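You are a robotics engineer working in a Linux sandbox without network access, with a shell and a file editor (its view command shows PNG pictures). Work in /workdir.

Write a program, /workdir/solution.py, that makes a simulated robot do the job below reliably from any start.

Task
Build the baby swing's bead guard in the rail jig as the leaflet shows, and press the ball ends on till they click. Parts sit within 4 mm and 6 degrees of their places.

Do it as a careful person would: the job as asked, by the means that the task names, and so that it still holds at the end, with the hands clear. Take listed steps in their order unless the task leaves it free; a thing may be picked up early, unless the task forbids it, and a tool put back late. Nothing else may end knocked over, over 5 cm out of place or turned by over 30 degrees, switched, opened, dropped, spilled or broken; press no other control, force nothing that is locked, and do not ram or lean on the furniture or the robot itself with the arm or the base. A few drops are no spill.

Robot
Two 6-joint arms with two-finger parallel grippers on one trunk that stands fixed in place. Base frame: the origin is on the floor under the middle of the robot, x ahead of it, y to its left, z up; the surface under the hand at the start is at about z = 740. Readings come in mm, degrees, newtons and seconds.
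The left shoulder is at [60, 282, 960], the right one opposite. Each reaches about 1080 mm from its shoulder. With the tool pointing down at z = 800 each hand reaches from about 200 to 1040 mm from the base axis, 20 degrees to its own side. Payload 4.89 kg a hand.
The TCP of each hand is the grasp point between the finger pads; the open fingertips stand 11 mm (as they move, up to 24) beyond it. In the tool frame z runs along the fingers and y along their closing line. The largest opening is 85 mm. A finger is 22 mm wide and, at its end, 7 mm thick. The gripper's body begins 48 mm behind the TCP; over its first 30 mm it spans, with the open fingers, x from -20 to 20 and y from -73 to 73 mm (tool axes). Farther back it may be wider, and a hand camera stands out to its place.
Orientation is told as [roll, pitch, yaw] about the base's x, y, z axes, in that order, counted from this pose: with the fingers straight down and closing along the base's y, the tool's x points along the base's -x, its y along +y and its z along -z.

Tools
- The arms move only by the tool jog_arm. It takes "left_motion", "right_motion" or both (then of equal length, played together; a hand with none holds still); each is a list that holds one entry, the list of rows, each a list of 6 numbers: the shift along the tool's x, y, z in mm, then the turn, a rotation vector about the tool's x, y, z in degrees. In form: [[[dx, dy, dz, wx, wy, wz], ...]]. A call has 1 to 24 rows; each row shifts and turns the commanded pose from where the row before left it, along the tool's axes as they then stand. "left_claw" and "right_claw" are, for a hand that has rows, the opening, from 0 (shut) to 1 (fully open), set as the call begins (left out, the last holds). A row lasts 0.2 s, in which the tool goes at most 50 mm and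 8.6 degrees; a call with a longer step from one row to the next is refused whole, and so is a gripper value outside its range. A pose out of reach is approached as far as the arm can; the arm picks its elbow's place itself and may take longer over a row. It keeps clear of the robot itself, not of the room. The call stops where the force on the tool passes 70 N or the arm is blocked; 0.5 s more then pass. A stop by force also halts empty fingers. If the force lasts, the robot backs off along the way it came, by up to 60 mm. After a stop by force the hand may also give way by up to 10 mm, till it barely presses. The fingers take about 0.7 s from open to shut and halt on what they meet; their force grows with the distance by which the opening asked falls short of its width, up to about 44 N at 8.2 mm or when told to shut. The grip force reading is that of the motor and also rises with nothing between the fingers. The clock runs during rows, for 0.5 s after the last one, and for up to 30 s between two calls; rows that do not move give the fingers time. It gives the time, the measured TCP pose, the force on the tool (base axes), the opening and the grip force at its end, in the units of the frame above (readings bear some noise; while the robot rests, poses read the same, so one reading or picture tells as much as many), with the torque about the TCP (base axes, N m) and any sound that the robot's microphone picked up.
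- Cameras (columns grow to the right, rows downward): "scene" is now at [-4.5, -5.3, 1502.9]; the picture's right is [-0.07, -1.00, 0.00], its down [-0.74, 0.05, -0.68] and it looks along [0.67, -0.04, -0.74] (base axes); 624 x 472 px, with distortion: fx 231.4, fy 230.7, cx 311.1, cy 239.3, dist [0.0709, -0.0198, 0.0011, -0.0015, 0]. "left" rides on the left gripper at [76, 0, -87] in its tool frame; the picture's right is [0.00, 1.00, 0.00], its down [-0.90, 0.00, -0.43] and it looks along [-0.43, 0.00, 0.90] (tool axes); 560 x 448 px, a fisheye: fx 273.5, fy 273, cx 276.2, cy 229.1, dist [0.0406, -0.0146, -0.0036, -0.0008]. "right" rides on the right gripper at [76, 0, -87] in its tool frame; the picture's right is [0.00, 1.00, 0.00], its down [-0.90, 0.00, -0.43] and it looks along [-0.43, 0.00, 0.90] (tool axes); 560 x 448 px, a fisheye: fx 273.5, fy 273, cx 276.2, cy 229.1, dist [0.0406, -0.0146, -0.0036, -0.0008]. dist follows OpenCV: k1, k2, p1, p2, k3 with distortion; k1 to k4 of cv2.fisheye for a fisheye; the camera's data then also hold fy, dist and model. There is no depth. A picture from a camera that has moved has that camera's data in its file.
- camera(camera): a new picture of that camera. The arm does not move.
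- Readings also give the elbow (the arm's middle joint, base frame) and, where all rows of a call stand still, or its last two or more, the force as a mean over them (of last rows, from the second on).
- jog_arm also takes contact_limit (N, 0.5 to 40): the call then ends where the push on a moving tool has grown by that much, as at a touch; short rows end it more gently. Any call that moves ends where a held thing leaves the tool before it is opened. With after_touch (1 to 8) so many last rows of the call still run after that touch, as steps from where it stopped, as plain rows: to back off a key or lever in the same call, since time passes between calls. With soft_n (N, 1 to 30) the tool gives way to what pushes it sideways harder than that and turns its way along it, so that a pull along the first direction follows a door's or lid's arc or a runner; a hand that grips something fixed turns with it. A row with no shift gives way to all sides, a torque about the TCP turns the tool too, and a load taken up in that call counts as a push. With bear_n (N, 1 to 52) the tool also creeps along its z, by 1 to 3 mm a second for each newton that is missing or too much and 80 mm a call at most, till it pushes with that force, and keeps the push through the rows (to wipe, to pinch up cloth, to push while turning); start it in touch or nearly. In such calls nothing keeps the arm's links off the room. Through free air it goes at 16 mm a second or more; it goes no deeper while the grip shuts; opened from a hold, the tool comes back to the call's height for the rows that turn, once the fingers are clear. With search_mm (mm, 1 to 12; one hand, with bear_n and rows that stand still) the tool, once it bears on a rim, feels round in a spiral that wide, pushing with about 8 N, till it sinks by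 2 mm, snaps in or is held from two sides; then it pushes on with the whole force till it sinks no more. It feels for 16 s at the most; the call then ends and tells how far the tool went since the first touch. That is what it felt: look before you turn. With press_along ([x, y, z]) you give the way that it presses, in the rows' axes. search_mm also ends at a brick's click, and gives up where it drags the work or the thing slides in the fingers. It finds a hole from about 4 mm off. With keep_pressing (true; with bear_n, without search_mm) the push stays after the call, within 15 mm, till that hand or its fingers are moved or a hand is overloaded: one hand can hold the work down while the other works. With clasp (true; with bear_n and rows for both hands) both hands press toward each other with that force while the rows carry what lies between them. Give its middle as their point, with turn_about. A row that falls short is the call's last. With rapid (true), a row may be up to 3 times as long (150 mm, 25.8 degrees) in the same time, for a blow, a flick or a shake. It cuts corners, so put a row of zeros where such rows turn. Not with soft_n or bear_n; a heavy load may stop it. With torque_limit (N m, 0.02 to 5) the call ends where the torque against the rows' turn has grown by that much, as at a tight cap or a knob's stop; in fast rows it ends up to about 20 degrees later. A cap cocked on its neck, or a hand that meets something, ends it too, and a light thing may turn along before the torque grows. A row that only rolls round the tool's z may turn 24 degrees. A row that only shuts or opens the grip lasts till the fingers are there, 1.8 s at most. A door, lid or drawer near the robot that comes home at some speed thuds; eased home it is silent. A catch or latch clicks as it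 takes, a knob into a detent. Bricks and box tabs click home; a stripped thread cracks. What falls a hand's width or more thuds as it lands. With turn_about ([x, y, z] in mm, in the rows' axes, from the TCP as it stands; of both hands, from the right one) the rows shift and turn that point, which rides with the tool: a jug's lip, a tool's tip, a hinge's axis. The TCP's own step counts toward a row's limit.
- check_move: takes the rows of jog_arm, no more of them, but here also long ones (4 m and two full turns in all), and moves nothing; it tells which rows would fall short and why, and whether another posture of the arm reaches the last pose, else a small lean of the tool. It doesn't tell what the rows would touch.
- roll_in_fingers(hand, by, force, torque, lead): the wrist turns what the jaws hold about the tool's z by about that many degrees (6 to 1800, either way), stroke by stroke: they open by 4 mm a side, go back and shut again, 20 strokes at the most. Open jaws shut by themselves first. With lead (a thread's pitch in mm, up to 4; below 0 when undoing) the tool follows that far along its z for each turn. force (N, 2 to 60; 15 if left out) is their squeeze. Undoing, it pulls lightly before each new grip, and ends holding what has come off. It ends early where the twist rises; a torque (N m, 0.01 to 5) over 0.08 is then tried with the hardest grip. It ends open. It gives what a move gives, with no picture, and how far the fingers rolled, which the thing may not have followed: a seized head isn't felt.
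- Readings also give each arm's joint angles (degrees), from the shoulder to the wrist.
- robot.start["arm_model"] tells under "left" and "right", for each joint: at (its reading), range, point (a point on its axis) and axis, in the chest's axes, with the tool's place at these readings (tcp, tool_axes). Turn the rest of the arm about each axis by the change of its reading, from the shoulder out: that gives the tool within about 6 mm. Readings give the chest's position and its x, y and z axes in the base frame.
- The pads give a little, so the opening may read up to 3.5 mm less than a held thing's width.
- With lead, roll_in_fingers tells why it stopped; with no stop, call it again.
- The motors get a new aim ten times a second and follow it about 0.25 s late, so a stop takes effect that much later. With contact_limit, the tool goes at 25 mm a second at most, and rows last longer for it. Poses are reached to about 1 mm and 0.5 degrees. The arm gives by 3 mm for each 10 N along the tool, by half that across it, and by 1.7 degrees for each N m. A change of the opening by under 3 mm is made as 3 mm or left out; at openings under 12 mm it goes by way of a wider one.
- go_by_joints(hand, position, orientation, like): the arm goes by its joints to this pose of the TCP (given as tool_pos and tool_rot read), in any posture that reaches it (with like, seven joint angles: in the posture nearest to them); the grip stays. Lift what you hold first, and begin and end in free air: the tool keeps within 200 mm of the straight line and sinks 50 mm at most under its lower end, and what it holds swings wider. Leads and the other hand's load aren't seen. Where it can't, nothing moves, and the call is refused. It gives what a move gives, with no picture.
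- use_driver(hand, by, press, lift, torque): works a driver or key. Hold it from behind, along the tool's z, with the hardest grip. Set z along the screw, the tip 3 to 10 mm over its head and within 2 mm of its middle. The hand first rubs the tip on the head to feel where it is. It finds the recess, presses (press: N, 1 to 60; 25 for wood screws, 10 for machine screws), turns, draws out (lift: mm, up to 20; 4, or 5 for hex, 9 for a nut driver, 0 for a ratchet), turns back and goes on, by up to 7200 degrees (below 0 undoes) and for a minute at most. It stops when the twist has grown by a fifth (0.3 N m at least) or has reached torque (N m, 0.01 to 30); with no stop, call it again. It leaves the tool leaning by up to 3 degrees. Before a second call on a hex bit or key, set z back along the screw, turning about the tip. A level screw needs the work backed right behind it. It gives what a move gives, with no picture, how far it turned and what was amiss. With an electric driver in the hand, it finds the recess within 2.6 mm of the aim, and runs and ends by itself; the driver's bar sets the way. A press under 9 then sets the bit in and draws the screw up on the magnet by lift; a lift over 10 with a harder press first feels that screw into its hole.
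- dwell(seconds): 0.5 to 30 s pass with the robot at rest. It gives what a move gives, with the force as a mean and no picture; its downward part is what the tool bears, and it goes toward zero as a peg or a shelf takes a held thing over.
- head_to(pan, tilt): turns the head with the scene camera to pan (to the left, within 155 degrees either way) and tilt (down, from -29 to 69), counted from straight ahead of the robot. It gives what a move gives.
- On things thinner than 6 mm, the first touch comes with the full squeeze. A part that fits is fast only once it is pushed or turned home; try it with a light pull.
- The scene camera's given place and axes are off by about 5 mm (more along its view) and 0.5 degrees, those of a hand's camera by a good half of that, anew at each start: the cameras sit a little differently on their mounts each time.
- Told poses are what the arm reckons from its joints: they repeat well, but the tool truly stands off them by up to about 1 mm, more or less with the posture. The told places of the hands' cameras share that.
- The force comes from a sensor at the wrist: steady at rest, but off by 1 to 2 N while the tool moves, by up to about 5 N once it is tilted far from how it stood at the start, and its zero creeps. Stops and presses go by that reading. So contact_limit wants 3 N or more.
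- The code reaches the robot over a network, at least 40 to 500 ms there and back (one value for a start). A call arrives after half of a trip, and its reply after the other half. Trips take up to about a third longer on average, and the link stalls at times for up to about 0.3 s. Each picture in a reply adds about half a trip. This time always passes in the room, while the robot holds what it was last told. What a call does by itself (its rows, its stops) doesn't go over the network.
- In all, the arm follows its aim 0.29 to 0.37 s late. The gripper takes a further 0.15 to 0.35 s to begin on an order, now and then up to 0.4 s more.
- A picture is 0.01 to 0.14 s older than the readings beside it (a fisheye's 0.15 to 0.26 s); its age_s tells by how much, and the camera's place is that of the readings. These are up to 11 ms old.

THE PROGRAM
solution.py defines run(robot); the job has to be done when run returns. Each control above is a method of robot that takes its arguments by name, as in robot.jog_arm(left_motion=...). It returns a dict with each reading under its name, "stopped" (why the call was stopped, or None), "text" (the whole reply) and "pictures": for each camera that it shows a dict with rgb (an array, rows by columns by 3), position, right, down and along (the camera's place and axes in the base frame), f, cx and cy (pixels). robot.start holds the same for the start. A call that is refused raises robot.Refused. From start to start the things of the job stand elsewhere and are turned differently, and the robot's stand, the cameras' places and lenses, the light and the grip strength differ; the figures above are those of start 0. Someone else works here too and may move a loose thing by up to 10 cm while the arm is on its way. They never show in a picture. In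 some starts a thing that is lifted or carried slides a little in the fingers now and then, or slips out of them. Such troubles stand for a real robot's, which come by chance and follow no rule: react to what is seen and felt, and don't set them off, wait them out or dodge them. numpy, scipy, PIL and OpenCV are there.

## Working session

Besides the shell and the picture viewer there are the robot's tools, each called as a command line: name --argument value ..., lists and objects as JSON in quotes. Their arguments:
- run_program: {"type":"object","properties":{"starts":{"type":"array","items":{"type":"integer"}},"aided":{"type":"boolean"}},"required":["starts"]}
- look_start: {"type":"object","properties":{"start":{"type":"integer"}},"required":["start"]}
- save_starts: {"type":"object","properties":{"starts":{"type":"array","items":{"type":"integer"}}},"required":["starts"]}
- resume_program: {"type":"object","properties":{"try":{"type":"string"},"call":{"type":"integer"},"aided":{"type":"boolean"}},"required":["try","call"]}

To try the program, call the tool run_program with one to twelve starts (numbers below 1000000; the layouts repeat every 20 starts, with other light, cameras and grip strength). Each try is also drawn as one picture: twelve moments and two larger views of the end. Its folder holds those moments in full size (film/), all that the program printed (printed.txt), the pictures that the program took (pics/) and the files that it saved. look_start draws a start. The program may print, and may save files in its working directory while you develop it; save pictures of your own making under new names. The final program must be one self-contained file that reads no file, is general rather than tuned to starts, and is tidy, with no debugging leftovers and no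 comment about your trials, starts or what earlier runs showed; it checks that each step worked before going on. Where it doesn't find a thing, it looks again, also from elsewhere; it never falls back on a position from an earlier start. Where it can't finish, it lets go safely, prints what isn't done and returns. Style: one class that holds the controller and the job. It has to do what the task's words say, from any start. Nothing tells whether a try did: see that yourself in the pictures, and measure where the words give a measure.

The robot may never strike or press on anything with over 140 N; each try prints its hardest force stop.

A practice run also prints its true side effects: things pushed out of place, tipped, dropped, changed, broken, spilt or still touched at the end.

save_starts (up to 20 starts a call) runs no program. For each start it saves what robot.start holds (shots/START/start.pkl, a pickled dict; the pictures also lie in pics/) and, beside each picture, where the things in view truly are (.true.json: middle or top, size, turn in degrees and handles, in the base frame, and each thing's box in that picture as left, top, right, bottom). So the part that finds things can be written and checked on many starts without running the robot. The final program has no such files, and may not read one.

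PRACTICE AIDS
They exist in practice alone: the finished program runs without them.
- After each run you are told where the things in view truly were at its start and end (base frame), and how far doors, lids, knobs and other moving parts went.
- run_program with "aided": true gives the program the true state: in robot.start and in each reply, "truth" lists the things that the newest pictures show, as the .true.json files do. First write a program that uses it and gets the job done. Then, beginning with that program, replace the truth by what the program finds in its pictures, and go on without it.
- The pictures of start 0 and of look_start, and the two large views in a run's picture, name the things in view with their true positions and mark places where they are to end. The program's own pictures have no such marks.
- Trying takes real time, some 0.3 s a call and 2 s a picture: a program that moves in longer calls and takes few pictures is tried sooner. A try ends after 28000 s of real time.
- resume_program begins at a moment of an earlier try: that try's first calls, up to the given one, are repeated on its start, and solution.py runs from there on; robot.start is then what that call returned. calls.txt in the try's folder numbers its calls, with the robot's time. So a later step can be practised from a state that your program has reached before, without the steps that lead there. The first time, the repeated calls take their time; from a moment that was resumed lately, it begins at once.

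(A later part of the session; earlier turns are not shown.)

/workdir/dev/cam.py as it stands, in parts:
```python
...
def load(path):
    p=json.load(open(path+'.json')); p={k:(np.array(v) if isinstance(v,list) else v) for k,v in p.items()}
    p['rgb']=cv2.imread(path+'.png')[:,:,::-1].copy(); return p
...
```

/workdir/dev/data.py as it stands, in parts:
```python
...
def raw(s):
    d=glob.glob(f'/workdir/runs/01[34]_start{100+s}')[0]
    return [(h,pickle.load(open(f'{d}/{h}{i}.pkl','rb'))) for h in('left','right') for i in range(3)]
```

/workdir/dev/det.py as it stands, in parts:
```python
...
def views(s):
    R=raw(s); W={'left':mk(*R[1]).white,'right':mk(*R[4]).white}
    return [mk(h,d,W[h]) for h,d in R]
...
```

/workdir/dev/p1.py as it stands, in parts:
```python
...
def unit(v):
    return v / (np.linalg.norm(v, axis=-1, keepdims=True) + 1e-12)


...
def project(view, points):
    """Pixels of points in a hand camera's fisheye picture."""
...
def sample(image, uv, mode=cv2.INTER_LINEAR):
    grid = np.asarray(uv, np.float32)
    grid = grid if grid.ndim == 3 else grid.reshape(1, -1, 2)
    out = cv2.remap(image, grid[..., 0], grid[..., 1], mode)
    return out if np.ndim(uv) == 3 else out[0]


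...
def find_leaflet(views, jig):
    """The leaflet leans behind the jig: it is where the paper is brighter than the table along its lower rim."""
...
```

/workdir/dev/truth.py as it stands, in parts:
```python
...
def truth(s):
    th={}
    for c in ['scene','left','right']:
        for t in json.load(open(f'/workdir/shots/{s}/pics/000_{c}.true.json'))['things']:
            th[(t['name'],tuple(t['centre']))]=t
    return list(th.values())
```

```bash
cd /workdir; cat dev/base.py; echo ------; cat dev/fit1.py; echo -----; cat dev/clear.py; echo ----; cat dev/det.py; echo ----; cat dev/data.py; echo; cat dev/sheet.py; cat dev/truth.py
```

```text
import numpy as np, cv2, pickle
from scipy.spatial.transform import Rotation as Rot
R0=np.diag([-1.,1,-1])
def rmat(rpy): return Rot.from_euler('xyz',rpy,degrees=True).as_matrix()@R0
class B:
    def __init__(s,robot):
        s.r=robot; s.st=robot.start; s.n=0; s.cmd={}
        for h in ('left','right'): s.sync(h)
    def sync(s,h): s.cmd[h]=(np.array(s.st[h+'_tool_pos'],float),np.array(s.st[h+'_tool_rot'],float))
    def pos(s,h): return np.array(s.st[h+'_tool_pos'],float)
    def jog(s,h,rows,claw=None,**kw):
        a={h+'_motion':[rows]}
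        if claw is not None: a[h+'_claw']=claw
        s.st=s.r.jog_arm(**a,**kw); return s.st
    def move(s,h,p1,rpy=None,claw=None,step=45,still=0,quiet=False,**kw):
        p,e=s.cmd[h]; p1=np.array(p1,float); e1=e if rpy is None else np.array(rpy,float)
        n=max(1,int(np.ceil(np.linalg.norm(p1-p)/step)),int(np.ceil(np.linalg.norm(e1-e)/8)))
        rows=[]
        for i in range(n):
            Ra,Rb=rmat(e+(e1-e)*i/n),rmat(e+(e1-e)*(i+1)/n)
            rows.append([*map(float,Ra.T@(p1-p)/n),*map(float,Rot.from_matrix(Ra.T@Rb).as_rotvec(degrees=True))])
        rows+=[[0.]*6]*still
        s.cmd[h]=(p1,e1)
        for i in range(0,len(rows),24):
            s.jog(h,rows[i:i+24],claw,**kw)
            if s.st['stopped']:
                if "row's line" in s.st['stopped']:
                    d=(p1-p)/np.linalg.norm(p1-p); s.cmd[h]=(p+d*((s.pos(h)-p)@d),e1)
                else: s.sync(h)
                break
        if not quiet: s.show(h,'move %s'%(np.round(p1,1),))
        if not kw and np.linalg.norm(s.pos(h)-p1)>8: raise RuntimeError('not there '+s.st['text'])
    def exact(s,h,p1,rpy):
        s.move(h,p1,rpy,still=2,quiet=True)
        for k in range(3):
            e=s.pos(h)-p1; r=np.array(s.st[h+'_tool_rot'])-rpy
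            if abs(e).max()<.7 and abs(r).max()<.4: break
            s.cmd[h]=(s.cmd[h][0]+e*(abs(e)>=.7),s.cmd[h][1]+r*(abs(r)>=.4))
            s.move(h,p1,rpy,still=1,quiet=True)
        s.show(h,'exact(%d) %s'%(k,np.round(p1,1)))
    def grip(s,h,claw,n=1,**kw):
        s.jog(h,[[0.]*6]*n,claw,**kw); s.show(h,'grip %.2f'%claw)
    def show(s,h,tag=''):
        t=s.st
        extra=[l[:75] for l in t['text'].split('\n') if not l.startswith(('t:','left_','right_','chest','head','left joints','right joints'))]
        print(tag,'| t',t['t'],t[h+'_tool_pos'],t[h+'_tool_rot'],'F',t[h+'_ft_force'],'gap',t[h+'_finger_gap'],t[h+'_finger_force'],extra or '')
    def pic(s,c,name=None):
        o=s.r.camera(camera=c); p=o['pictures'][c]
        s.n+=1
        pickle.dump({'pic':p,'st':s.st,'truth':o.get('truth')},open('%s.pkl'%(name or 'p%02d'%s.n),'wb'))
        return p
------
import sys; sys.path.insert(0,'/workdir/dev')
from cam import *; from truth import truth
from scipy.spatial.transform import Rotation as Rot
from scipy.optimize import least_squares
def revolve(prof,n=48):
    a=np.arange(n)*2*np.pi/n
    return np.array([[r*np.cos(t),r*np.sin(t),z] for r,z in prof for t in a])
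def barrel(rm,re,h): return revolve([(rm-(rm-re)*s*s,h*s) for s in np.linspace(-1,1,9)])
def rbox(size,r):
    d=revolve([(r*np.cos(t),r*np.sin(t)) for t in np.radians([-90,-60,-30,0,30,60,90])],12)
    return np.array([p+(np.array(size)/2-r)*[sx,sy,sz] for sx in(-1,1) for sy in(-1,1) for sz in(-1,1) for p in d if p[0]*sx>-1e-6 and p[1]*sy>-1e-6 and p[2]*sz>-1e-6])
def outline(p,V,n=60):
    D=V-p['position']; a=D.mean(0); a/=np.linalg.norm(a)
    e1=np.cross(a,[.3,.1,.2]); e1/=np.linalg.norm(e1); e2=np.cross(a,e1)
    q=np.stack([D@e1,D@e2],-1)/(D@a)[:,None]
    h=cv2.convexHull((q*1000).astype(np.float32),returnPoints=False).ravel(); h=np.append(h,h[0])
    s=np.concatenate([[0],np.cumsum(np.linalg.norm(np.diff(q[h],axis=0),axis=1))])
    t=(np.arange(n)+.5)*s[-1]/n
    at=lambda t: np.stack([np.interp(t,s,V[h,k]) for k in range(3)],-1)
    P=at(t); uv=project(p,P); tg=project(p,at(t+s[-1]/n*.3))-project(p,at(t-s[-1]/n*.3))
    N=np.stack([tg[:,1],-tg[:,0]],-1); N/=np.linalg.norm(N,axis=1,keepdims=True)
    if np.mean(np.sum((uv-uv.mean(0))*N,1))<0: N=-N
    return P,uv,N
def feat(p):
    if 'feat' not in p:
        im=p['rgb'].astype(np.float32); R,G,B=im[...,0],im[...,1],im[...,2]
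        p['feat']=np.dstack([R-G,(R+G)/2-B,(R+G+B)/3])
    return p['feat']
def edges(p,uv,N,hue,rng,lam):
    t=np.arange(-rng-1,rng+1.01,.25); T=np.stack([-N[:,1],N[:,0]],-1)
    F=0
    for o in(-.7,0,.7):
        m=(uv[:,None]+t[None,:,None]*N[:,None]+o*T[:,None]).astype(np.float32)
        F=F+cv2.remap(feat(p),m[...,0],m[...,1],cv2.INTER_CUBIC)/3
    g=(F[:,:-6]-F[:,6:]); t=t[3:-3]
    c=g[...,0]*np.cos(np.radians(hue))+g[...,1]*np.sin(np.radians(hue))
    sc=c+lam*np.abs(g[...,2])
    k=np.clip(sc.argmax(1),1,len(t)-2); i=np.arange(len(uv))
    a,b,c=sc[i,k-1],sc[i,k],sc[i,k+1]
    return t[k]+.25*np.clip(.5*(a-c)/np.minimum(a-2*b+c,-1e-6),-1,1),b
SH={'green':(barrel(19.5,18,8),138),'yellow':(barrel(19.5,18,8),80),'blue':(barrel(14.5,11,13),-119),'plain':(barrel(14.5,11,13),70),'red':(rbox((26,26,26),3),39)}
def visible(uv): return (uv[:,0]>6)&(uv[:,0]<553)&(uv[:,1]>6)&(uv[:,1]<262)&(np.hypot(uv[:,0]-276,uv[:,1]-229)<280)
def measure(p,V,hue,lam):
    P,uv,N=outline(p,V)
    if not visible(uv).all(): return None
    sh=np.zeros(3)
    A=np.c_[N,np.ones(len(N))]
    for rng in(8,4,2,2):
        d,w=edges(p,uv+sh[:2],N,hue,rng,lam); x=np.zeros(3)
        for it in range(6):
            r=d-A@x; W=np.sqrt(1/(1+(r/(rng/5))**2))
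            x=np.linalg.lstsq(A*W[:,None],d*W,rcond=None)[0]
        sh[:2]+=x[:2]
    return sh[:2],x[2],np.median(np.abs(r))
def corrected(p,st,h,x):
    from base import rmat
    R=np.stack([p['right'],p['down'],p['along']],1)
    q=dict(p); q['position']=p['position']+R@x[:3]
    R=R@Rot.from_rotvec(x[3:6],degrees=True).as_matrix()
    q['right'],q['down'],q['along']=R.T; return q
def calib(run,s,h,lam,idx=range(12),verbose=False):
    T=[t for t in truth(s) if 'bead' in t['name']]
    D={i:pickle.load(open(f'{run}/{h}{i:02d}.pkl','rb')) for i in idx}
    x=np.zeros(6); C=np.array([t['centre'] for t in T],float)
    for rep in range(2):
        obs=[]
        for i,d in D.items():
            q=corrected(d['pic'],d['st'],h,x)
            for j,t in enumerate(T):
                V,hue=SH[t['name'].split()[0]]
                V=Rot.from_euler('z',t['yaw'],degrees=True).apply(V)+C[j]
                if np.linalg.norm(C[j]-q['position'])>380: continue
                m=measure(q,V,hue,lam)
                if m and m[2]<.35: obs.append((i,j,project(q,C[j])+m[0],m[1],m[2]))
        def res(y):
            Q={i:corrected(d['pic'],d['st'],h,y[:6]) for i,d in D.items()}
            c=C.copy(); c[:,:2]+=y[6:].reshape(-1,2)
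            return np.concatenate([np.concatenate([project(Q[i],c[j])-uv for i,j,uv,_,_ in obs]),y[6:]*.001])
        r=least_squares(res,np.r_[x,np.zeros(2*len(T))],loss='soft_l1',f_scale=.3)
        x=r.x[:6]; C[:,:2]+=r.x[6:].reshape(-1,2)
    e=r.fun[:2*len(obs)].reshape(-1,2)
    print(h,lam,'n',len(obs),'x',x.round(2),'rms',e.std(0).round(3),'sd',np.sqrt(np.diag(np.linalg.inv(r.jac.T@r.jac)))[:6].round(2)*e.std().round(1))
    if verbose:
        for (i,j,uv,g,m),ee in zip(obs,e): print(i,T[j]['name'][:6],j,uv.round(0),'grow %.2f mad %.2f'%(g,m),ee.round(2))
        print((C-[t['centre'] for t in T])[:,:2].round(1).tolist())
    return x,C
if __name__=='__main__':
    for h in('right','left'):
        for lam in(0,.3,1): calib('runs/005_start0',0,h,lam)
        calib('runs/005_start0',0,h,.3,range(9))
        calib('runs/005_start0',0,h,.3,range(9,12))
    calib('runs/005_start0',0,'right',.3,verbose=True)
-----
import sys; sys.path.insert(0,'/workdir/dev')
from det import *
out=pickle.load(open('dev/det.pkl','rb'))
for s in range(20):
    t0=time.time(); J=out[s]['jig'][0]; V=views(s); L=find_leaflet(V,J); J.axes=about_z(90)
    T=[f for k,F in out[s].items() for f in F[:N[k]] if not(s==7 and f.quality<.4 and k=='ball')]; S=out[s]['stand'][0]
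    T+=[thing('spindle',at_height(S.centre+S.axes[:,0]*d,821.5)) for d in(-45,0,45)]+[L,thing('plate',J.centre,J.axes)]
    H=[J.centre+J.axes[:,0]*d for d in HOLES]; top=[778]*3
    G=[thing('dark rail',at_height(J.centre,765),J.axes)]+[thing('spindle',at_height(h,830.5)) for h in H]
    for layer in LAYERS:
        for i,n in enumerate(layer): m=KINDS[n].middle; G.append(thing(n,at_height(H[i],top[i]+m),J.axes)); top[i]+=2*m
    G+=[thing('pale rail',at_height(J.centre,882),J.axes)]+[thing('ball',at_height(h,903.5)) for h in H]
    B=[]; line=[]
    for g in G:
        ag=room([o for o in T+B if top_of(o)>bottom_of(g)+2 and apart(o.centre,g.centre)>20])
        P=[plan_move(SIDE,t,g,room([o for o in T+B if o is not t]),ag) for t in T if t.name==g.name]
        if not P: continue
        p=min(P,key=lambda p:p.cost)
        if p.cost==np.inf: line.append('NONE '+g.name); continue
        T=[o for o in T if o is not p.item]
        if p.cost>13:
            c=room(T+B)(in_pose(gripper_points(opening(g.name)),grasp_pose(p.item,p.yaw,p.lean,p.shift)))
            line.append('%s %s c%.0f free%.0f y%.0f/%.0f l%d s%d;'%(g.name[:3],p.hand[0],p.cost,c,p.yaw,p.last_yaw,p.lean,p.shift))
        B.append(g)
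    print(s,(L.centre-J.centre)[:2].round(),round(yaw_of(L)),*line,'%.0fs'%(time.time()-t0),flush=True)
----
import sys,time; sys.path.insert(0,'/workdir/dev')
from data import *; from p1 import *
def mk(h,d,w=None): return make_view(d['pic'],d['st'][h+'_finger_gap'],np.array(d['st'][h+'_tool_pos']),tool_axes(d['st'][h+'_tool_rot']),w)
def views(s):
    R=raw(s); W={'left':mk(*R[1]).white,'right':mk(*R[4]).white}
    return [mk(h,d,W[h]) for h,d in R]
N={'green disc':2,'yellow disc':1,'blue barrel':3,'plain barrel':3,'red cube':3,'ball':3,'dark rail':1,'pale rail':1,'jig':1,'stand':1}
if __name__=='__main__':
    out={}
    for s in range(20):
        V=views(s); T=truth(s); t0=time.time(); line=[]; out[s]={}
        for k,n in N.items():
            F=find(V,k,(650,0),560,n); out[s][k]=F
            tr=[t for t in T if t['name'].startswith(k.split()[0])]
            bad=[f for f in F[:n] if tr and min(apart(f.centre,t['centre']) for t in tr)>12]
            line.append('%s %.2f/%.2f%s'%(k[:3],F[n-1].quality if len(F)>=n else 0,F[n].quality if len(F)>n else 0,'!!' if bad else ''))
        print(s,' '.join(line),'%.0fs'%(time.time()-t0))
    pickle.dump(out,open('dev/det.pkl','wb'))
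----
import sys,pickle,glob; sys.path.insert(0,'/workdir/dev')
import numpy as np
from truth import truth
def raw(s):
    d=glob.glob(f'/workdir/runs/01[34]_start{100+s}')[0]
    return [(h,pickle.load(open(f'{d}/{h}{i}.pkl','rb'))) for h in('left','right') for i in range(3)]

import sys; sys.path.insert(0,'/workdir/dev')
from cam import *
run=sys.argv[1]; names=sys.argv[2:]
ims=[]
for n in names:
    im=(pickle.load(open(f'{run}/{n}.pkl','rb'))['pic']['rgb'] if not n[0].isdigit() else load(f'{run}/pics/{n}')['rgb'])
    im=cv2.resize(im if 'scene' in n else im[::-1,::-1].copy(),(560,448)); cv2.putText(im,n,(5,20),0,.6,(255,255,0),2); ims.append(im)
c=min(3,len(ims))
while len(ims)%c: ims.append(np.zeros_like(ims[0]))
save('/workdir/v.png',np.vstack([np.hstack(ims[i:i+c]) for i in range(0,len(ims),c)]))
import json
def truth(s):
    th={}
    for c in ['scene','left','right']:
        for t in json.load(open(f'/workdir/shots/{s}/pics/000_{c}.true.json'))['things']:
            th[(t['name'],tuple(t['centre']))]=t
    return list(th.values())
```

View /workdir/start0/pics/000_scene.png

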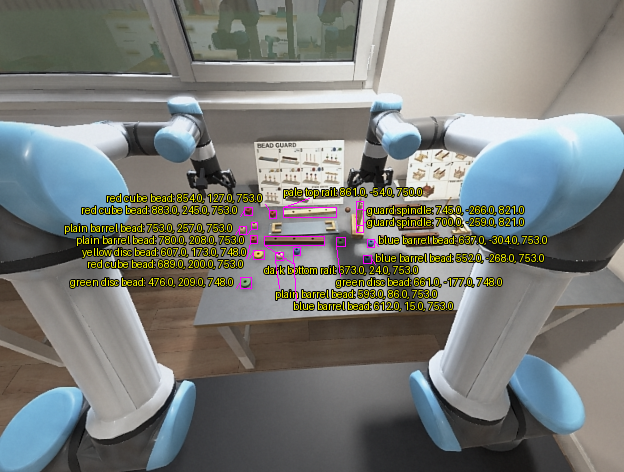

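```bash
cd /workdir; cat > dev/t0.py <<'E'
import sys; sys.path.insert(0,'/workdir/dev')
from truth import truth
for s in (6,11,16):
    print(s)
    for t in truth(s): print('  ',t['name'],t['centre'],t.get('size'),t.get('yaw'))
E
python dev/t0.py; ls runs/013_start106 runs/013_start106/pics; cat runs/010_start0/calls.txt | head -20
```

```text
6
   dark bottom rail [669.0, 58.0, 753.0] [260.0, 30.0, 26.0] -91.0
   green disc bead [665.0, -270.0, 748.0] [39.0, 39.0, 16.0] 153.0
   blue barrel bead [1014.0, -267.0, 753.0] [29.0, 29.0, 26.0] 63.0
   green disc bead [819.0, 357.0, 748.0] [39.0, 39.0, 16.0] -43.0
   plain barrel bead [600.0, 161.0, 753.0] [29.0, 29.0, 26.0] 109.0
   yellow disc bead [506.0, 346.0, 748.0] [39.0, 39.0, 16.0] -23.0
   plain barrel bead [903.0, 404.0, 753.0] [29.0, 29.0, 26.0] 30.0
   red cube bead [965.0, 372.0, 753.0] [26.0, 26.0, 26.0] -169.0
   plain barrel bead [805.0, 185.0, 753.0] [29.0, 29.0, 26.0] 14.0
   red cube bead [598.0, 330.0, 753.0] [26.0, 26.0, 26.0] -64.0
   blue barrel bead [591.0, -120.0, 753.0] [29.0, 29.0, 26.0] -148.0
   red cube bead [615.0, 231.0, 753.0] [26.0, 26.0, 26.0] 51.0
   blue barrel bead [617.0, -43.0, 753.0] [29.0, 29.0, 26.0] 168.0
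   pale top rail [865.0, 87.0, 750.0] [260.0, 30.0, 20.0] -88.0
   guard spindle [733.0, -172.0, 821.0] [10.0, 10.0, 147.0] -87.0
   guard spindle [778.0, -169.0, 821.0] [10.0, 10.0, 147.0] -87.0
11
   dark bottom rail [427.0, -164.0, 753.0] [260.0, 30.0, 26.0] -14.0
   green disc bead [559.0, -280.0, 748.0] [39.0, 39.0, 16.0] -62.0
   blue barrel bead [528.0, -428.0, 753.0] [29.0, 29.0, 26.0] -12.0
   green disc bead [765.0, 197.0, 748.0] [39.0, 39.0, 16.0] 102.0
   plain barrel bead [494.0, 108.0, 753.0] [29.0, 29.0, 26.0] -163.0
   yellow disc bead [395.0, 104.0, 748.0] [39.0, 39.0, 16.0] -83.0
   plain barrel bead [571.0, 172.0, 753.0] [29.0, 29.0, 26.0] 98.0
   red cube bead [704.0, 180.0, 753.0] [26.0, 26.0, 26.0] -44.0
   plain barrel bead [576.0, 114.0, 753.0] [29.0, 29.0, 26.0] -106.0
   red cube bead [412.0, -67.0, 753.0] [26.0, 26.0, 26.0] -102.0
   blue barrel bead [480.0, -271.0, 753.0] [29.0, 29.0, 26.0] -38.0
   red cube bead [511.0, -19.0, 753.0] [26.0, 26.0, 26.0] -111.0
   blue barrel bead [705.0, -154.0, 753.0] [29.0, 29.0, 26.0] -121.0
   pale top rail [764.0, -69.0, 750.0] [260.0, 30.0, 20.0] -93.0
   guard spindle [661.0, -280.0, 821.0] [10.0, 10.0, 147.0] -85.0
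   guard spindle [706.0, -276.0, 821.0] [10.0, 10.0, 147.0] -85.0
16
   dark bottom rail [407.0, 106.0, 753.0] [260.0, 30.0, 26.0] 176.0
   green disc bead [457.0, 8.0, 748.0] [39.0, 39.0, 16.0] 179.0
   blue barrel bead [379.0, -21.0, 753.0] [29.0, 29.0, 26.0] 99.0
   green disc bead [654.0, 221.0, 748.0] [39.0, 39.0, 16.0] -82.0
   plain barrel bead [490.0, 216.0, 753.0] [29.0, 29.0, 26.0] 15.0
   yellow disc bead [781.0, 346.0, 748.0] [39.0, 39.0, 16.0] 164.0
   plain barrel bead [413.0, 204.0, 753.0] [29.0, 29.0, 26.0] -148.0
   red cube bead [532.0, 329.0, 753.0] [26.0, 26.0, 26.0] -99.0
   plain barrel bead [600.0, 314.0, 753.0] [29.0, 29.0, 26.0] -19.0
   red cube bead [524.0, -104.0, 753.0] [26.0, 26.0, 26.0] -61.0
   blue barrel bead [445.0, -175.0, 753.0] [29.0, 29.0, 26.0] 154.0
   red cube bead [405.0, 349.0, 753.0] [26.0, 26.0, 26.0] -25.0
   blue barrel bead [632.0, -350.0, 753.0] [29.0, 29.0, 26.0] 136.0
   pale top rail [721.0, -43.0, 750.0] [260.0, 30.0, 20.0] -92.0
   guard spindle [563.0, -184.0, 821.0] [10.0, 10.0, 147.0] -82.0
   guard spindle [608.0, -178.0, 821.0] [10.0, 10.0, 147.0] -82.0
runs/013_start106:
calls.txt
film
film.png
left0.pkl
left1.pkl
left2.pkl
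pics
printed.txt
right0.pkl
right1.pkl
right2.pkl
solution.py

runs/013_start106/pics:
000_left.json
000_left.png
000_right.json
000_right.png
000_scene.json
000_scene.png
007_left.json
007_left.png
010_left.json
010_left.png
012_left.json
012_left.png
016_right.json
016_right.png
019_right.json
019_right.png
021_right.json
021_right.png
1 1.9 s jog_arm
2 5.6 s jog_arm
3 8.4 s jog_arm
4 8.5 s camera
5 9.7 s jog_arm
6 10.8 s jog_arm
7 12.7 s jog_arm
8 12.8 s camera
9 14.2 s jog_arm
10 15.7 s jog_arm
11 15.8 s camera
12 17.2 s jog_arm
13 19.6 s jog_arm
14 20.9 s jog_arm
15 22.4 s jog_arm
16 22.5 s camera
17 23.9 s jog_arm
18 27.4 s jog_arm
19 27.5 s camera
20 29.8 s jog_arm
```

```bash
cd /workdir; cat > dev/t1.py <<'E'
import sys; sys.path.insert(0,'/workdir/dev')
from det import *
out=pickle.load(open('dev/det.pkl','rb'))
ims=[]
for s in (6,11,16):
    V=views(s); J=out[s]['jig'][0]; L=find_leaflet(V,J); print(s,J.centre,L.centre)
    g=np.dstack([*np.meshgrid(J.centre[0]+np.arange(250,-150,-.8),J.centre[1]+np.arange(220,-220,-.8),indexing='ij'),np.full((500,550),750.)])
    tot=0;w=1e-6
    for v,(h,d) in zip(V,raw(s)):
        uv=project(v,g); ww=(sample(v.trust,uv)*unit(v.origin-g)[...,2]**40)[...,None]
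        tot=tot+ww*sample(np.float32(d['pic']['rgb']),uv); w=w+ww
    ims.append(np.uint8(tot/w))
cv2.imwrite('v.png',np.hstack(ims)[...,::-1])
E
python dev/t1.py
```

```text
6 [747.89946813  78.45712688 759.        ] [902.81151605  94.33974023 740.        ]
11 [650.96312832 -70.30846773 759.        ] [820.96230443 -69.77920222 740.        ]
16 [601.17171866  28.10532138 759.        ] [755.95932764  64.03297239 740.        ]
```

View /workdir/v.png

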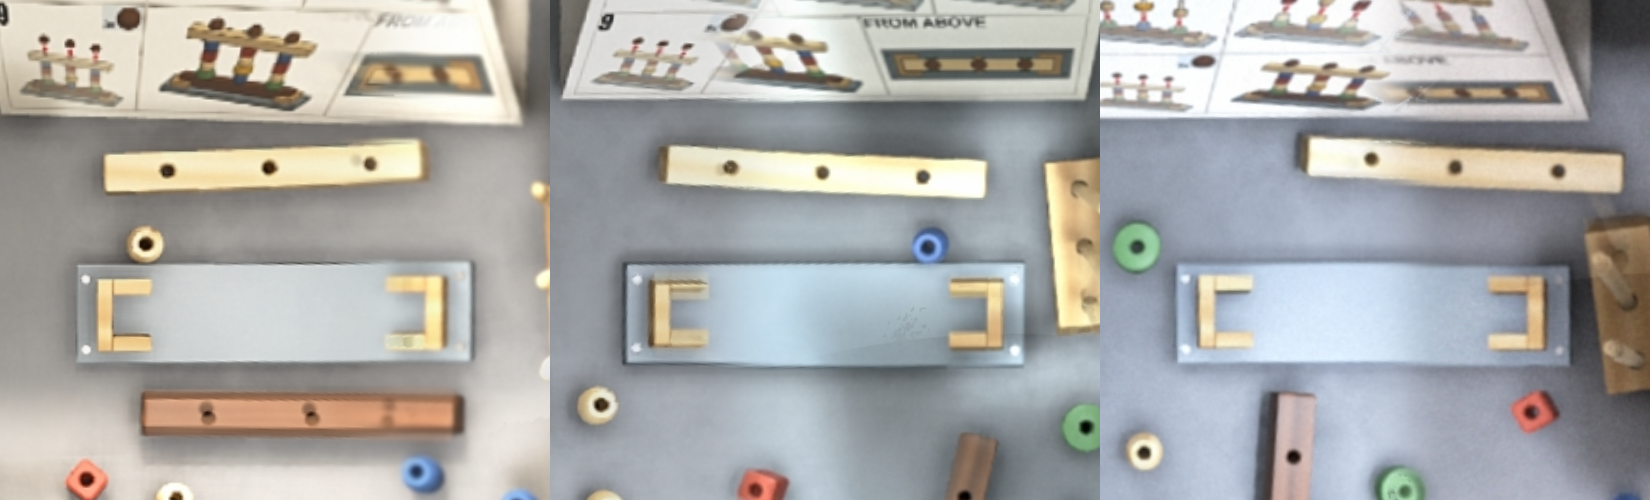

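```bash
cd /workdir; for r in 007 011 012; do echo == $r; awk '/^def run/,0' runs/${r}_start0/solution.py | head -40; done; grep -h -i -m3 "search\|snap" runs/007_start0/printed.txt runs/011_start0/printed.txt | cut -c1-330; ls runs/010_start0 | tr '\n' ' ' | cut -c1-600
```

```text
== 007
def run(robot):
    b=E(robot); h='right'
    b.move('left',[550,450,1050],(0,0,0))
    b.move(h,[674,24,1000],(0,0,86.65))
    rail=thing('dark rail',[674,24,753],about_z(86.65))
    for k in range(3):
        b.move(h,at_height(rail.centre,850),(0,0,heading(rail.axes[:,0])),claw=.55,still=2)
        v=b.view(h); rail=fit([v],rail,[10,10,0,0,0,5],reaches=(15,10,6,4,2,2)); print(desc(rail))
        b.move(h,at_height(rail.centre,800),(0,0,heading(rail.axes[:,0])))
        b.move(h,at_height(rail.centre,768),step=20)
        b.grip(h,0)
        v=b.view(h,'rail_grip%d'%k); r=fit([v],rail,[10,10,0,0,0,5]); print(desc(r),inhand(v,r))
        b.move(h,at_height(rail.centre,820),step=20)
        if b.lost(): continue
        b.move(h,[750,-20,820],(0,0,90),still=2)
        if b.lost(): continue
        break
    v=b.view(h,'rail_held'); r=fit([v],thing('dark rail',v.tcp-[0,0,15],about_z(90)),[3,1,3,1,3,1],frame=v.tool); print(desc(r),inhand(v,r))
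    b.move(h,[750,-20,798],still=2)
    b.move(h,[750,-20,776],contact_limit=6,step=3)
    b.grip(h,.55)
    b.move(h,[750,-20,850],still=2)
    v=b.view(h,'rail_done'); v0=v
    b.move(h,[750,-20,950]); b.move(h,[790,-20,950],(0,0,0),still=2)
    v=b.view(h,'rail_done2')
    rail=fit([v,v0],thing('dark rail',[750,-20,765],about_z(90)),[3,3,0,0,0,3]); print(desc(rail),b.truth('dark'))
    a=np.radians(-8.6); u=np.array([np.cos(a),np.sin(a),0])
    for k,(s,y) in enumerate(((-45,80),(0,0),(45,-80))):
        c=np.array([745.1,-265.8,0])+s*u
        T=rail.centre+y*rail.axes[:,0]
        b.move(h,c+[0,0,950],(0,0,-8.6),claw=.4,still=2)
        v=b.view(h,'sp%d_above'%k); sp=fit([v],thing('spindle',c+[0,0,821.5]),[3,3,0,0,0,0]); print(desc(sp))
        b.move(h,c+[0,0,868],step=20)
        b.grip(h,0)
        b.move(h,c+[0,0,930],step=15)
        if b.lost(): return
        b.move(h,at_height(T,930),(0,0,0),still=2)
        if b.lost(): return
        v=b.view(h,'sp%d_held'%k); sp=fit([v],thing('spindle',v.tcp-[0,0,46.5]),[3,1,1,1,3,0],frame=v.tool); print(desc(sp),inhand(v,sp))
        b.move(h,at_height(T,904),still=2)
== 011
def run(robot):
    b=E(robot); h='right'
    S=[np.array([750.3,59.6,904]),np.array([750,-20.3,904]),np.array([750,-100.2,904])]
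    for n,(xy,k,off) in enumerate([((666,-361),0,(0,0)),((795,-353),1,(1.2,0)),((848,-235),2,(0,1.5))]):
        print('--- ball',n)
        t=thing('ball',[*xy,751])
        b.move(h,[*xy,965],(0,0,0),claw=.5,quiet=True)
        b.move(h,[*xy,825],still=2,quiet=True)
        v=b.view(h,'b%d_above'%n); t=fit([v],t,[10,10,0,0,0,0],reaches=(14,10,6,4,2,2)); print(desc(t))
        b.move(h,[t.centre[0]+60,t.centre[1],825],still=2,quiet=True) if n<2 else b.move(h,[t.centre[0]-40,t.centre[1],825],still=2,quiet=True)
        v2=b.view(h,'b%d_above2'%n); t=fit([v,v2],t,[10,10,10,0,0,0],reaches=(6,4,2,2)); print(desc(t))
        b.exact(h,at_height(t.centre,800),(0,0,0))
        b.move(h,at_height(t.centre,767),step=20,quiet=True)
        b.grip(h,0)
        v=b.view(h,'b%d_grip'%n); t=fit([v],t,[3,3,0,0,0,0]); print(desc(t),inhand(v,t))
        c=inhand(v,t)
        b.move(h,at_height(t.centre,960),quiet=True)
        if b.lost(): print('LOST',b.st['text']); return
        b.move(h,at_height(S[k],960),(0,0,0),still=2,quiet=True)
        if b.lost(): print('LOST',b.st['text']); return
        v=b.view(h,'b%d_held'%n); t=fit([v],thing('ball',v.tcp+v.tool@c),[3,1,3,0,0,0],frame=v.tool); print(desc(t),inhand(v,t))
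        r=fit([v],thing('pale rail',[750,-20.3,882],about_z(90)),[2,2,0,0,0,1]); print(desc(r))
        P=S[k]-v.tool@c*[1,1,0]+[*off,0]
        b.exact(h,at_height(P,937),(0,0,0))
        for z in range(934,911,-1):
            b.move(h,at_height(P,z),still=2)
            if b.st[h+'_ft_force'][2]>30: break
        b.pic(h,'b%d_low'%n)
        b.move(h,at_height(P,b.pos(h)[2]),still=2)
        b.grip(h,.5,2)
        b.move(h,at_height(b.cmd[h][0],965),quiet=True,still=2)
        v=b.view(h,'b%d_done'%n); t=fit([v],thing('ball',S[k]),[1,1,5,0,0,0]); print(desc(t))
== 012
def run(robot):
    b=E(robot); h='right'
    S=[np.array([750.3,59.2,904]),np.array([750,-20.8,904]),np.array([750,-100.7,904])]
    for n,(xy,k,off) in enumerate([((666,-361),0,(0,0)),((795,-353),1,(0,0)),((848,-235),2,(0,2.5))]):
        print('--- ball',n)
        t=thing('ball',[*xy,750.5])
        b.move(h,[*xy,965],(0,0,0),claw=.5,quiet=True)
        b.move(h,[*xy,825],still=2,quiet=True)
        v=b.view(h,'b%d_above'%n); t=fit([v],t,[10,10,0,0,0,0],reaches=(14,10,6,4,2,2)); print(desc(t))
        b.exact(h,at_height(t.centre,800),(0,0,0))
        b.move(h,at_height(t.centre,767),step=20,quiet=True)
        b.grip(h,0)
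        v=b.view(h,'b%d_grip'%n); t=fit([v],t,[3,3,0,0,0,0]); print(desc(t),inhand(v,t))
        c=inhand(v,t)
        b.move(h,at_height(t.centre,960),quiet=True)
        if b.lost(): print('LOST',b.st['text']); return
        b.move(h,at_height(S[k],960),(0,0,0),still=2,quiet=True)
        if b.lost(): print('LOST',b.st['text']); return
        v=b.view(h,'b%d_held'%n); t=fit([v],thing('ball',v.tcp+v.tool@c),[3,1,3,0,0,0],frame=v.tool); print(desc(t),inhand(v,t))
        P=S[k]-v.tool@c*[1,1,0]+[*off,0]
        b.exact(h,at_height(P,935),(0,0,0))
        keys=set(b.st)
        if n==0:
            for z in range(931,895,-2):
                b.move(h,at_height(P,z),still=2,rapid=False)
                if set(b.st)-keys: print(set(b.st)-keys)
                if b.st[h+'_ft_force'][2]>36: break
        else:
            b.move(h,at_height(P,915),contact_limit=4)
            for f in (8,14,20,26,32):
                b.jog(h,[[0.]*6]*5,bear_n=f); b.show(h,'bear %d'%f)
                if set(b.st)-keys: print({k:b.st[k] for k in set(b.st)-keys})
            b.sync(h)
        v=b.view(h,'b%d_low'%n); t=fit([v],thing('ball',v.tcp+v.tool@c),[3,1,5,0,0,0],frame=v.tool); print(desc(t),inhand(v,t))
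        b.move(h,at_height(P,b.pos(h)[2]+1),still=2)
        b.move(h,at_height(P,b.pos(h)[2]+2),still=2)
        b.grip(h,.5,2)
        b.move(h,at_height(b.cmd[h][0],965),quiet=True,still=2)
        v=b.view(h,'b%d_done'%n); t=fit([v],thing('ball',S[k]),[1,1,5,0,0,0]); print(desc(t))
search | t 82.5 [750.1, -22.5, 875.4] [0.6, -0.5, -0.9] F [0.6, 3.0, 7.3] gap 9.9 43.7 ['the right tool went since the first touch: [0.8, -1.8, -0.6]']
search | t 107.5 [750.4, -100.1, 879.1] [0.3, 0.9, 0.2] F [-0.1, 0.3, 1.3] gap 9.9 43.7 ['the right tool went since the first touch: [-0.3, 0.5, -18.4]', 'stopped in row 2 (right hand): it sank and bears again, or is held from two sides; the commanded pose is now the measured one']
calls.txt film film.png pics printed.txt rail_above.pkl rail_done.pkl rail_grip.pkl rail_held.pkl rail_low.pkl solution.py tips0.pkl tips1.pkl tips2.pkl tips3.pkl tips4.pkl 
```

```bash
cd /workdir; grep -n "search" runs/007_start0/solution.py | cut -c1-200; sed -n '/search_mm/,+6p' runs/007_start0/solution.py | head -20; tail -32 runs/012_start0/printed.txt | cut -c1-200 | head -24; grep -B3 -A3 "^search" runs/007_start0/printed.txt | cut -c1-220
```

```text
188:        edge = np.searchsorted(run, along) - 1
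350:            b.jog(h,[[0]*6]*2,bear_n=8,search_mm=3); b.show(h,'search'); b.sync(h)
            b.jog(h,[[0]*6]*2,bear_n=8,search_mm=3); b.show(h,'search'); b.sync(h)
            b.move(h,b.pos(h)*[1,1,0]+[0,0,870],contact_limit=5,step=3)
        b.move(h,b.pos(h)-[0,0,12],contact_limit=20,step=1)
        b.move(h,b.pos(h)+[0,0,3],still=2)
        b.grip(h,.4)
        b.move(h,b.pos(h)*[1,1,0]+[0,0,960],step=20)
        b.pic(h,'sp%d_done'%k); print(b.truth('guard'))
  File "<frozen runpy>", line 88, in _run_code
  File "solution.py", line 356, in run
    b.move(h,at_height(b.cmd[h][0],965),quiet=True,still=2)
    ~~~~~~^^^^^^^^^^^^^^^^^^^^^^^^^^^^^^^^^^^^^^^^^^^^^^^^^
  File "solution.py", line 290, in move
    if not kw and np.linalg.norm(s.pos(h)-p1)>8: raise RuntimeError('not there '+s.st['text'])
                                                 ^^^^^^^^^^^^^^^^^^^^^^^^^^^^^^^^^^^^^^^^^^^^^
RuntimeError: not there t: 508.6
left_tool_pos: [550.3, 450.4, 1050.2]
left_tool_rot: [-0.1, 0.0, -0.2]
left_ft_force: [0.3, -0.5, 0.2]
left_mean force: [0.31, -0.59, 0.33]
left_moment: [0.08, 0.04, 0.0]
left_finger_gap: 38.1
left_finger_force: 0.0
left_joint angles: [-19.4, -1.1, 0.0, 104.7, 103.6, 89.9, -19.6]
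left_elbow: [55.2, 411.0, 1384.9]
right_tool_pos: [750.0, -21.2, 947.3]
right_tool_rot: [-0.1, 0.2, 0.1]
right_ft_force: [-0.9, 0.3, -0.2]
right_mean force: [-1.0, 0.17, 0.23]
right_moment: [-0.06, -0.1, 0.0]
spindle c [749.32 -21.24 882.57] yaw 0.00 up [-1.58  0.04] sup 0.94 seen 0.57 [-1.800e-01  4.000e-02  4.672e+01]
move [750.2 -20.8 904. ] | t 61.9 [749.7, -21.1, 903.1] [-0.1, 0.2, -0.4] F [-0.8, 0.0, 0.3] gap 9.9 43.7 
move [750.2 -20.8 870. ] | t 63.7 [749.0, -20.8, 894.7] [-0.1, 0.2, -0.4] F [-0.2, 0.1, 0.8] gap 9.9 44.3 ["stopped in row 6 (right hand): the force on the tool changed by as much as was asked; the commanded pose now lie
search | t 82.5 [750.1, -22.5, 875.4] [0.6, -0.5, -0.9] F [0.6, 3.0, 7.3] gap 9.9 43.7 ['the right tool went since the first touch: [0.8, -1.8, -0.6]']
move [750.1 -22.5 870. ] | t 83.8 [750.2, -22.7, 875.6] [0.6, -0.2, -0.4] F [0.5, 2.5, 0.9] gap 9.9 43.8 ["stopped in row 2 (right hand): the force on the tool changed by as much as was asked; the commanded pose now lies
move [750.2 -22.7 863.6] | t 86.9 [749.9, -22.9, 875.5] [0.8, -0.5, -0.4] F [0.5, 2.4, 1.3] gap 9.9 44.0 ["stopped in row 12 (right hand): the force on the tool changed by as much as was asked; the commanded pose now lie
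move [749.9 -22.9 878.5] | t 88.2 [749.1, -23.0, 876.4] [0.8, -0.1, -0.4] F [0.9, 2.3, -1.1] gap 9.9 44.5 
--
spindle c [ 749.2  -101.07  883.66] yaw 0.01 up [0.19 0.7 ] sup 0.94 seen 0.56 [ 0.63  0.34 46.65]
move [ 750.3 -100.8  904. ] | t 102.2 [750.2, -101.2, 904.3] [-0.5, 0.7, 0.2] F [-0.5, 0.1, 0.3] gap 9.9 43.9 
move [ 750.3 -100.8  870. ] | t 103.8 [750.5, -101.2, 897.9] [-0.2, 0.5, 0.2] F [-0.4, 0.6, 1.2] gap 9.9 44.4 ["stopped in row 5 (right hand): the force on the tool changed by as much as was asked; the commanded pose now
search | t 107.5 [750.4, -100.1, 879.1] [0.3, 0.9, 0.2] F [-0.1, 0.3, 1.3] gap 9.9 43.7 ['the right tool went since the first touch: [-0.3, 0.5, -18.4]', 'stopped in row 2 (right hand): it sank and bears again, or is hel
move [ 750.4 -100.1  870. ] | t 108.6 [750.4, -100.1, 879.1] [0.3, 0.9, 0.2] F [-0.1, -0.1, 1.2] gap 9.9 42.7 ["stopped in row 3 (right hand): the force on the tool changed by as much as was asked; the commanded pose now
move [ 750.4 -100.1  867.1] | t 111.8 [751.5, -100.2, 879.0] [0.3, 0.7, 0.2] F [0.6, 0.5, 1.2] gap 9.9 43.6 ["stopped in row 12 (right hand): the force on the tool changed by as much as was asked; the commanded pose now 
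move [ 751.5 -100.2  882. ] | t 113.1 [751.2, -100.2, 881.1] [0.3, 0.8, 0.2] F [0.5, -0.1, 0.2] gap 9.9 44.2 
```

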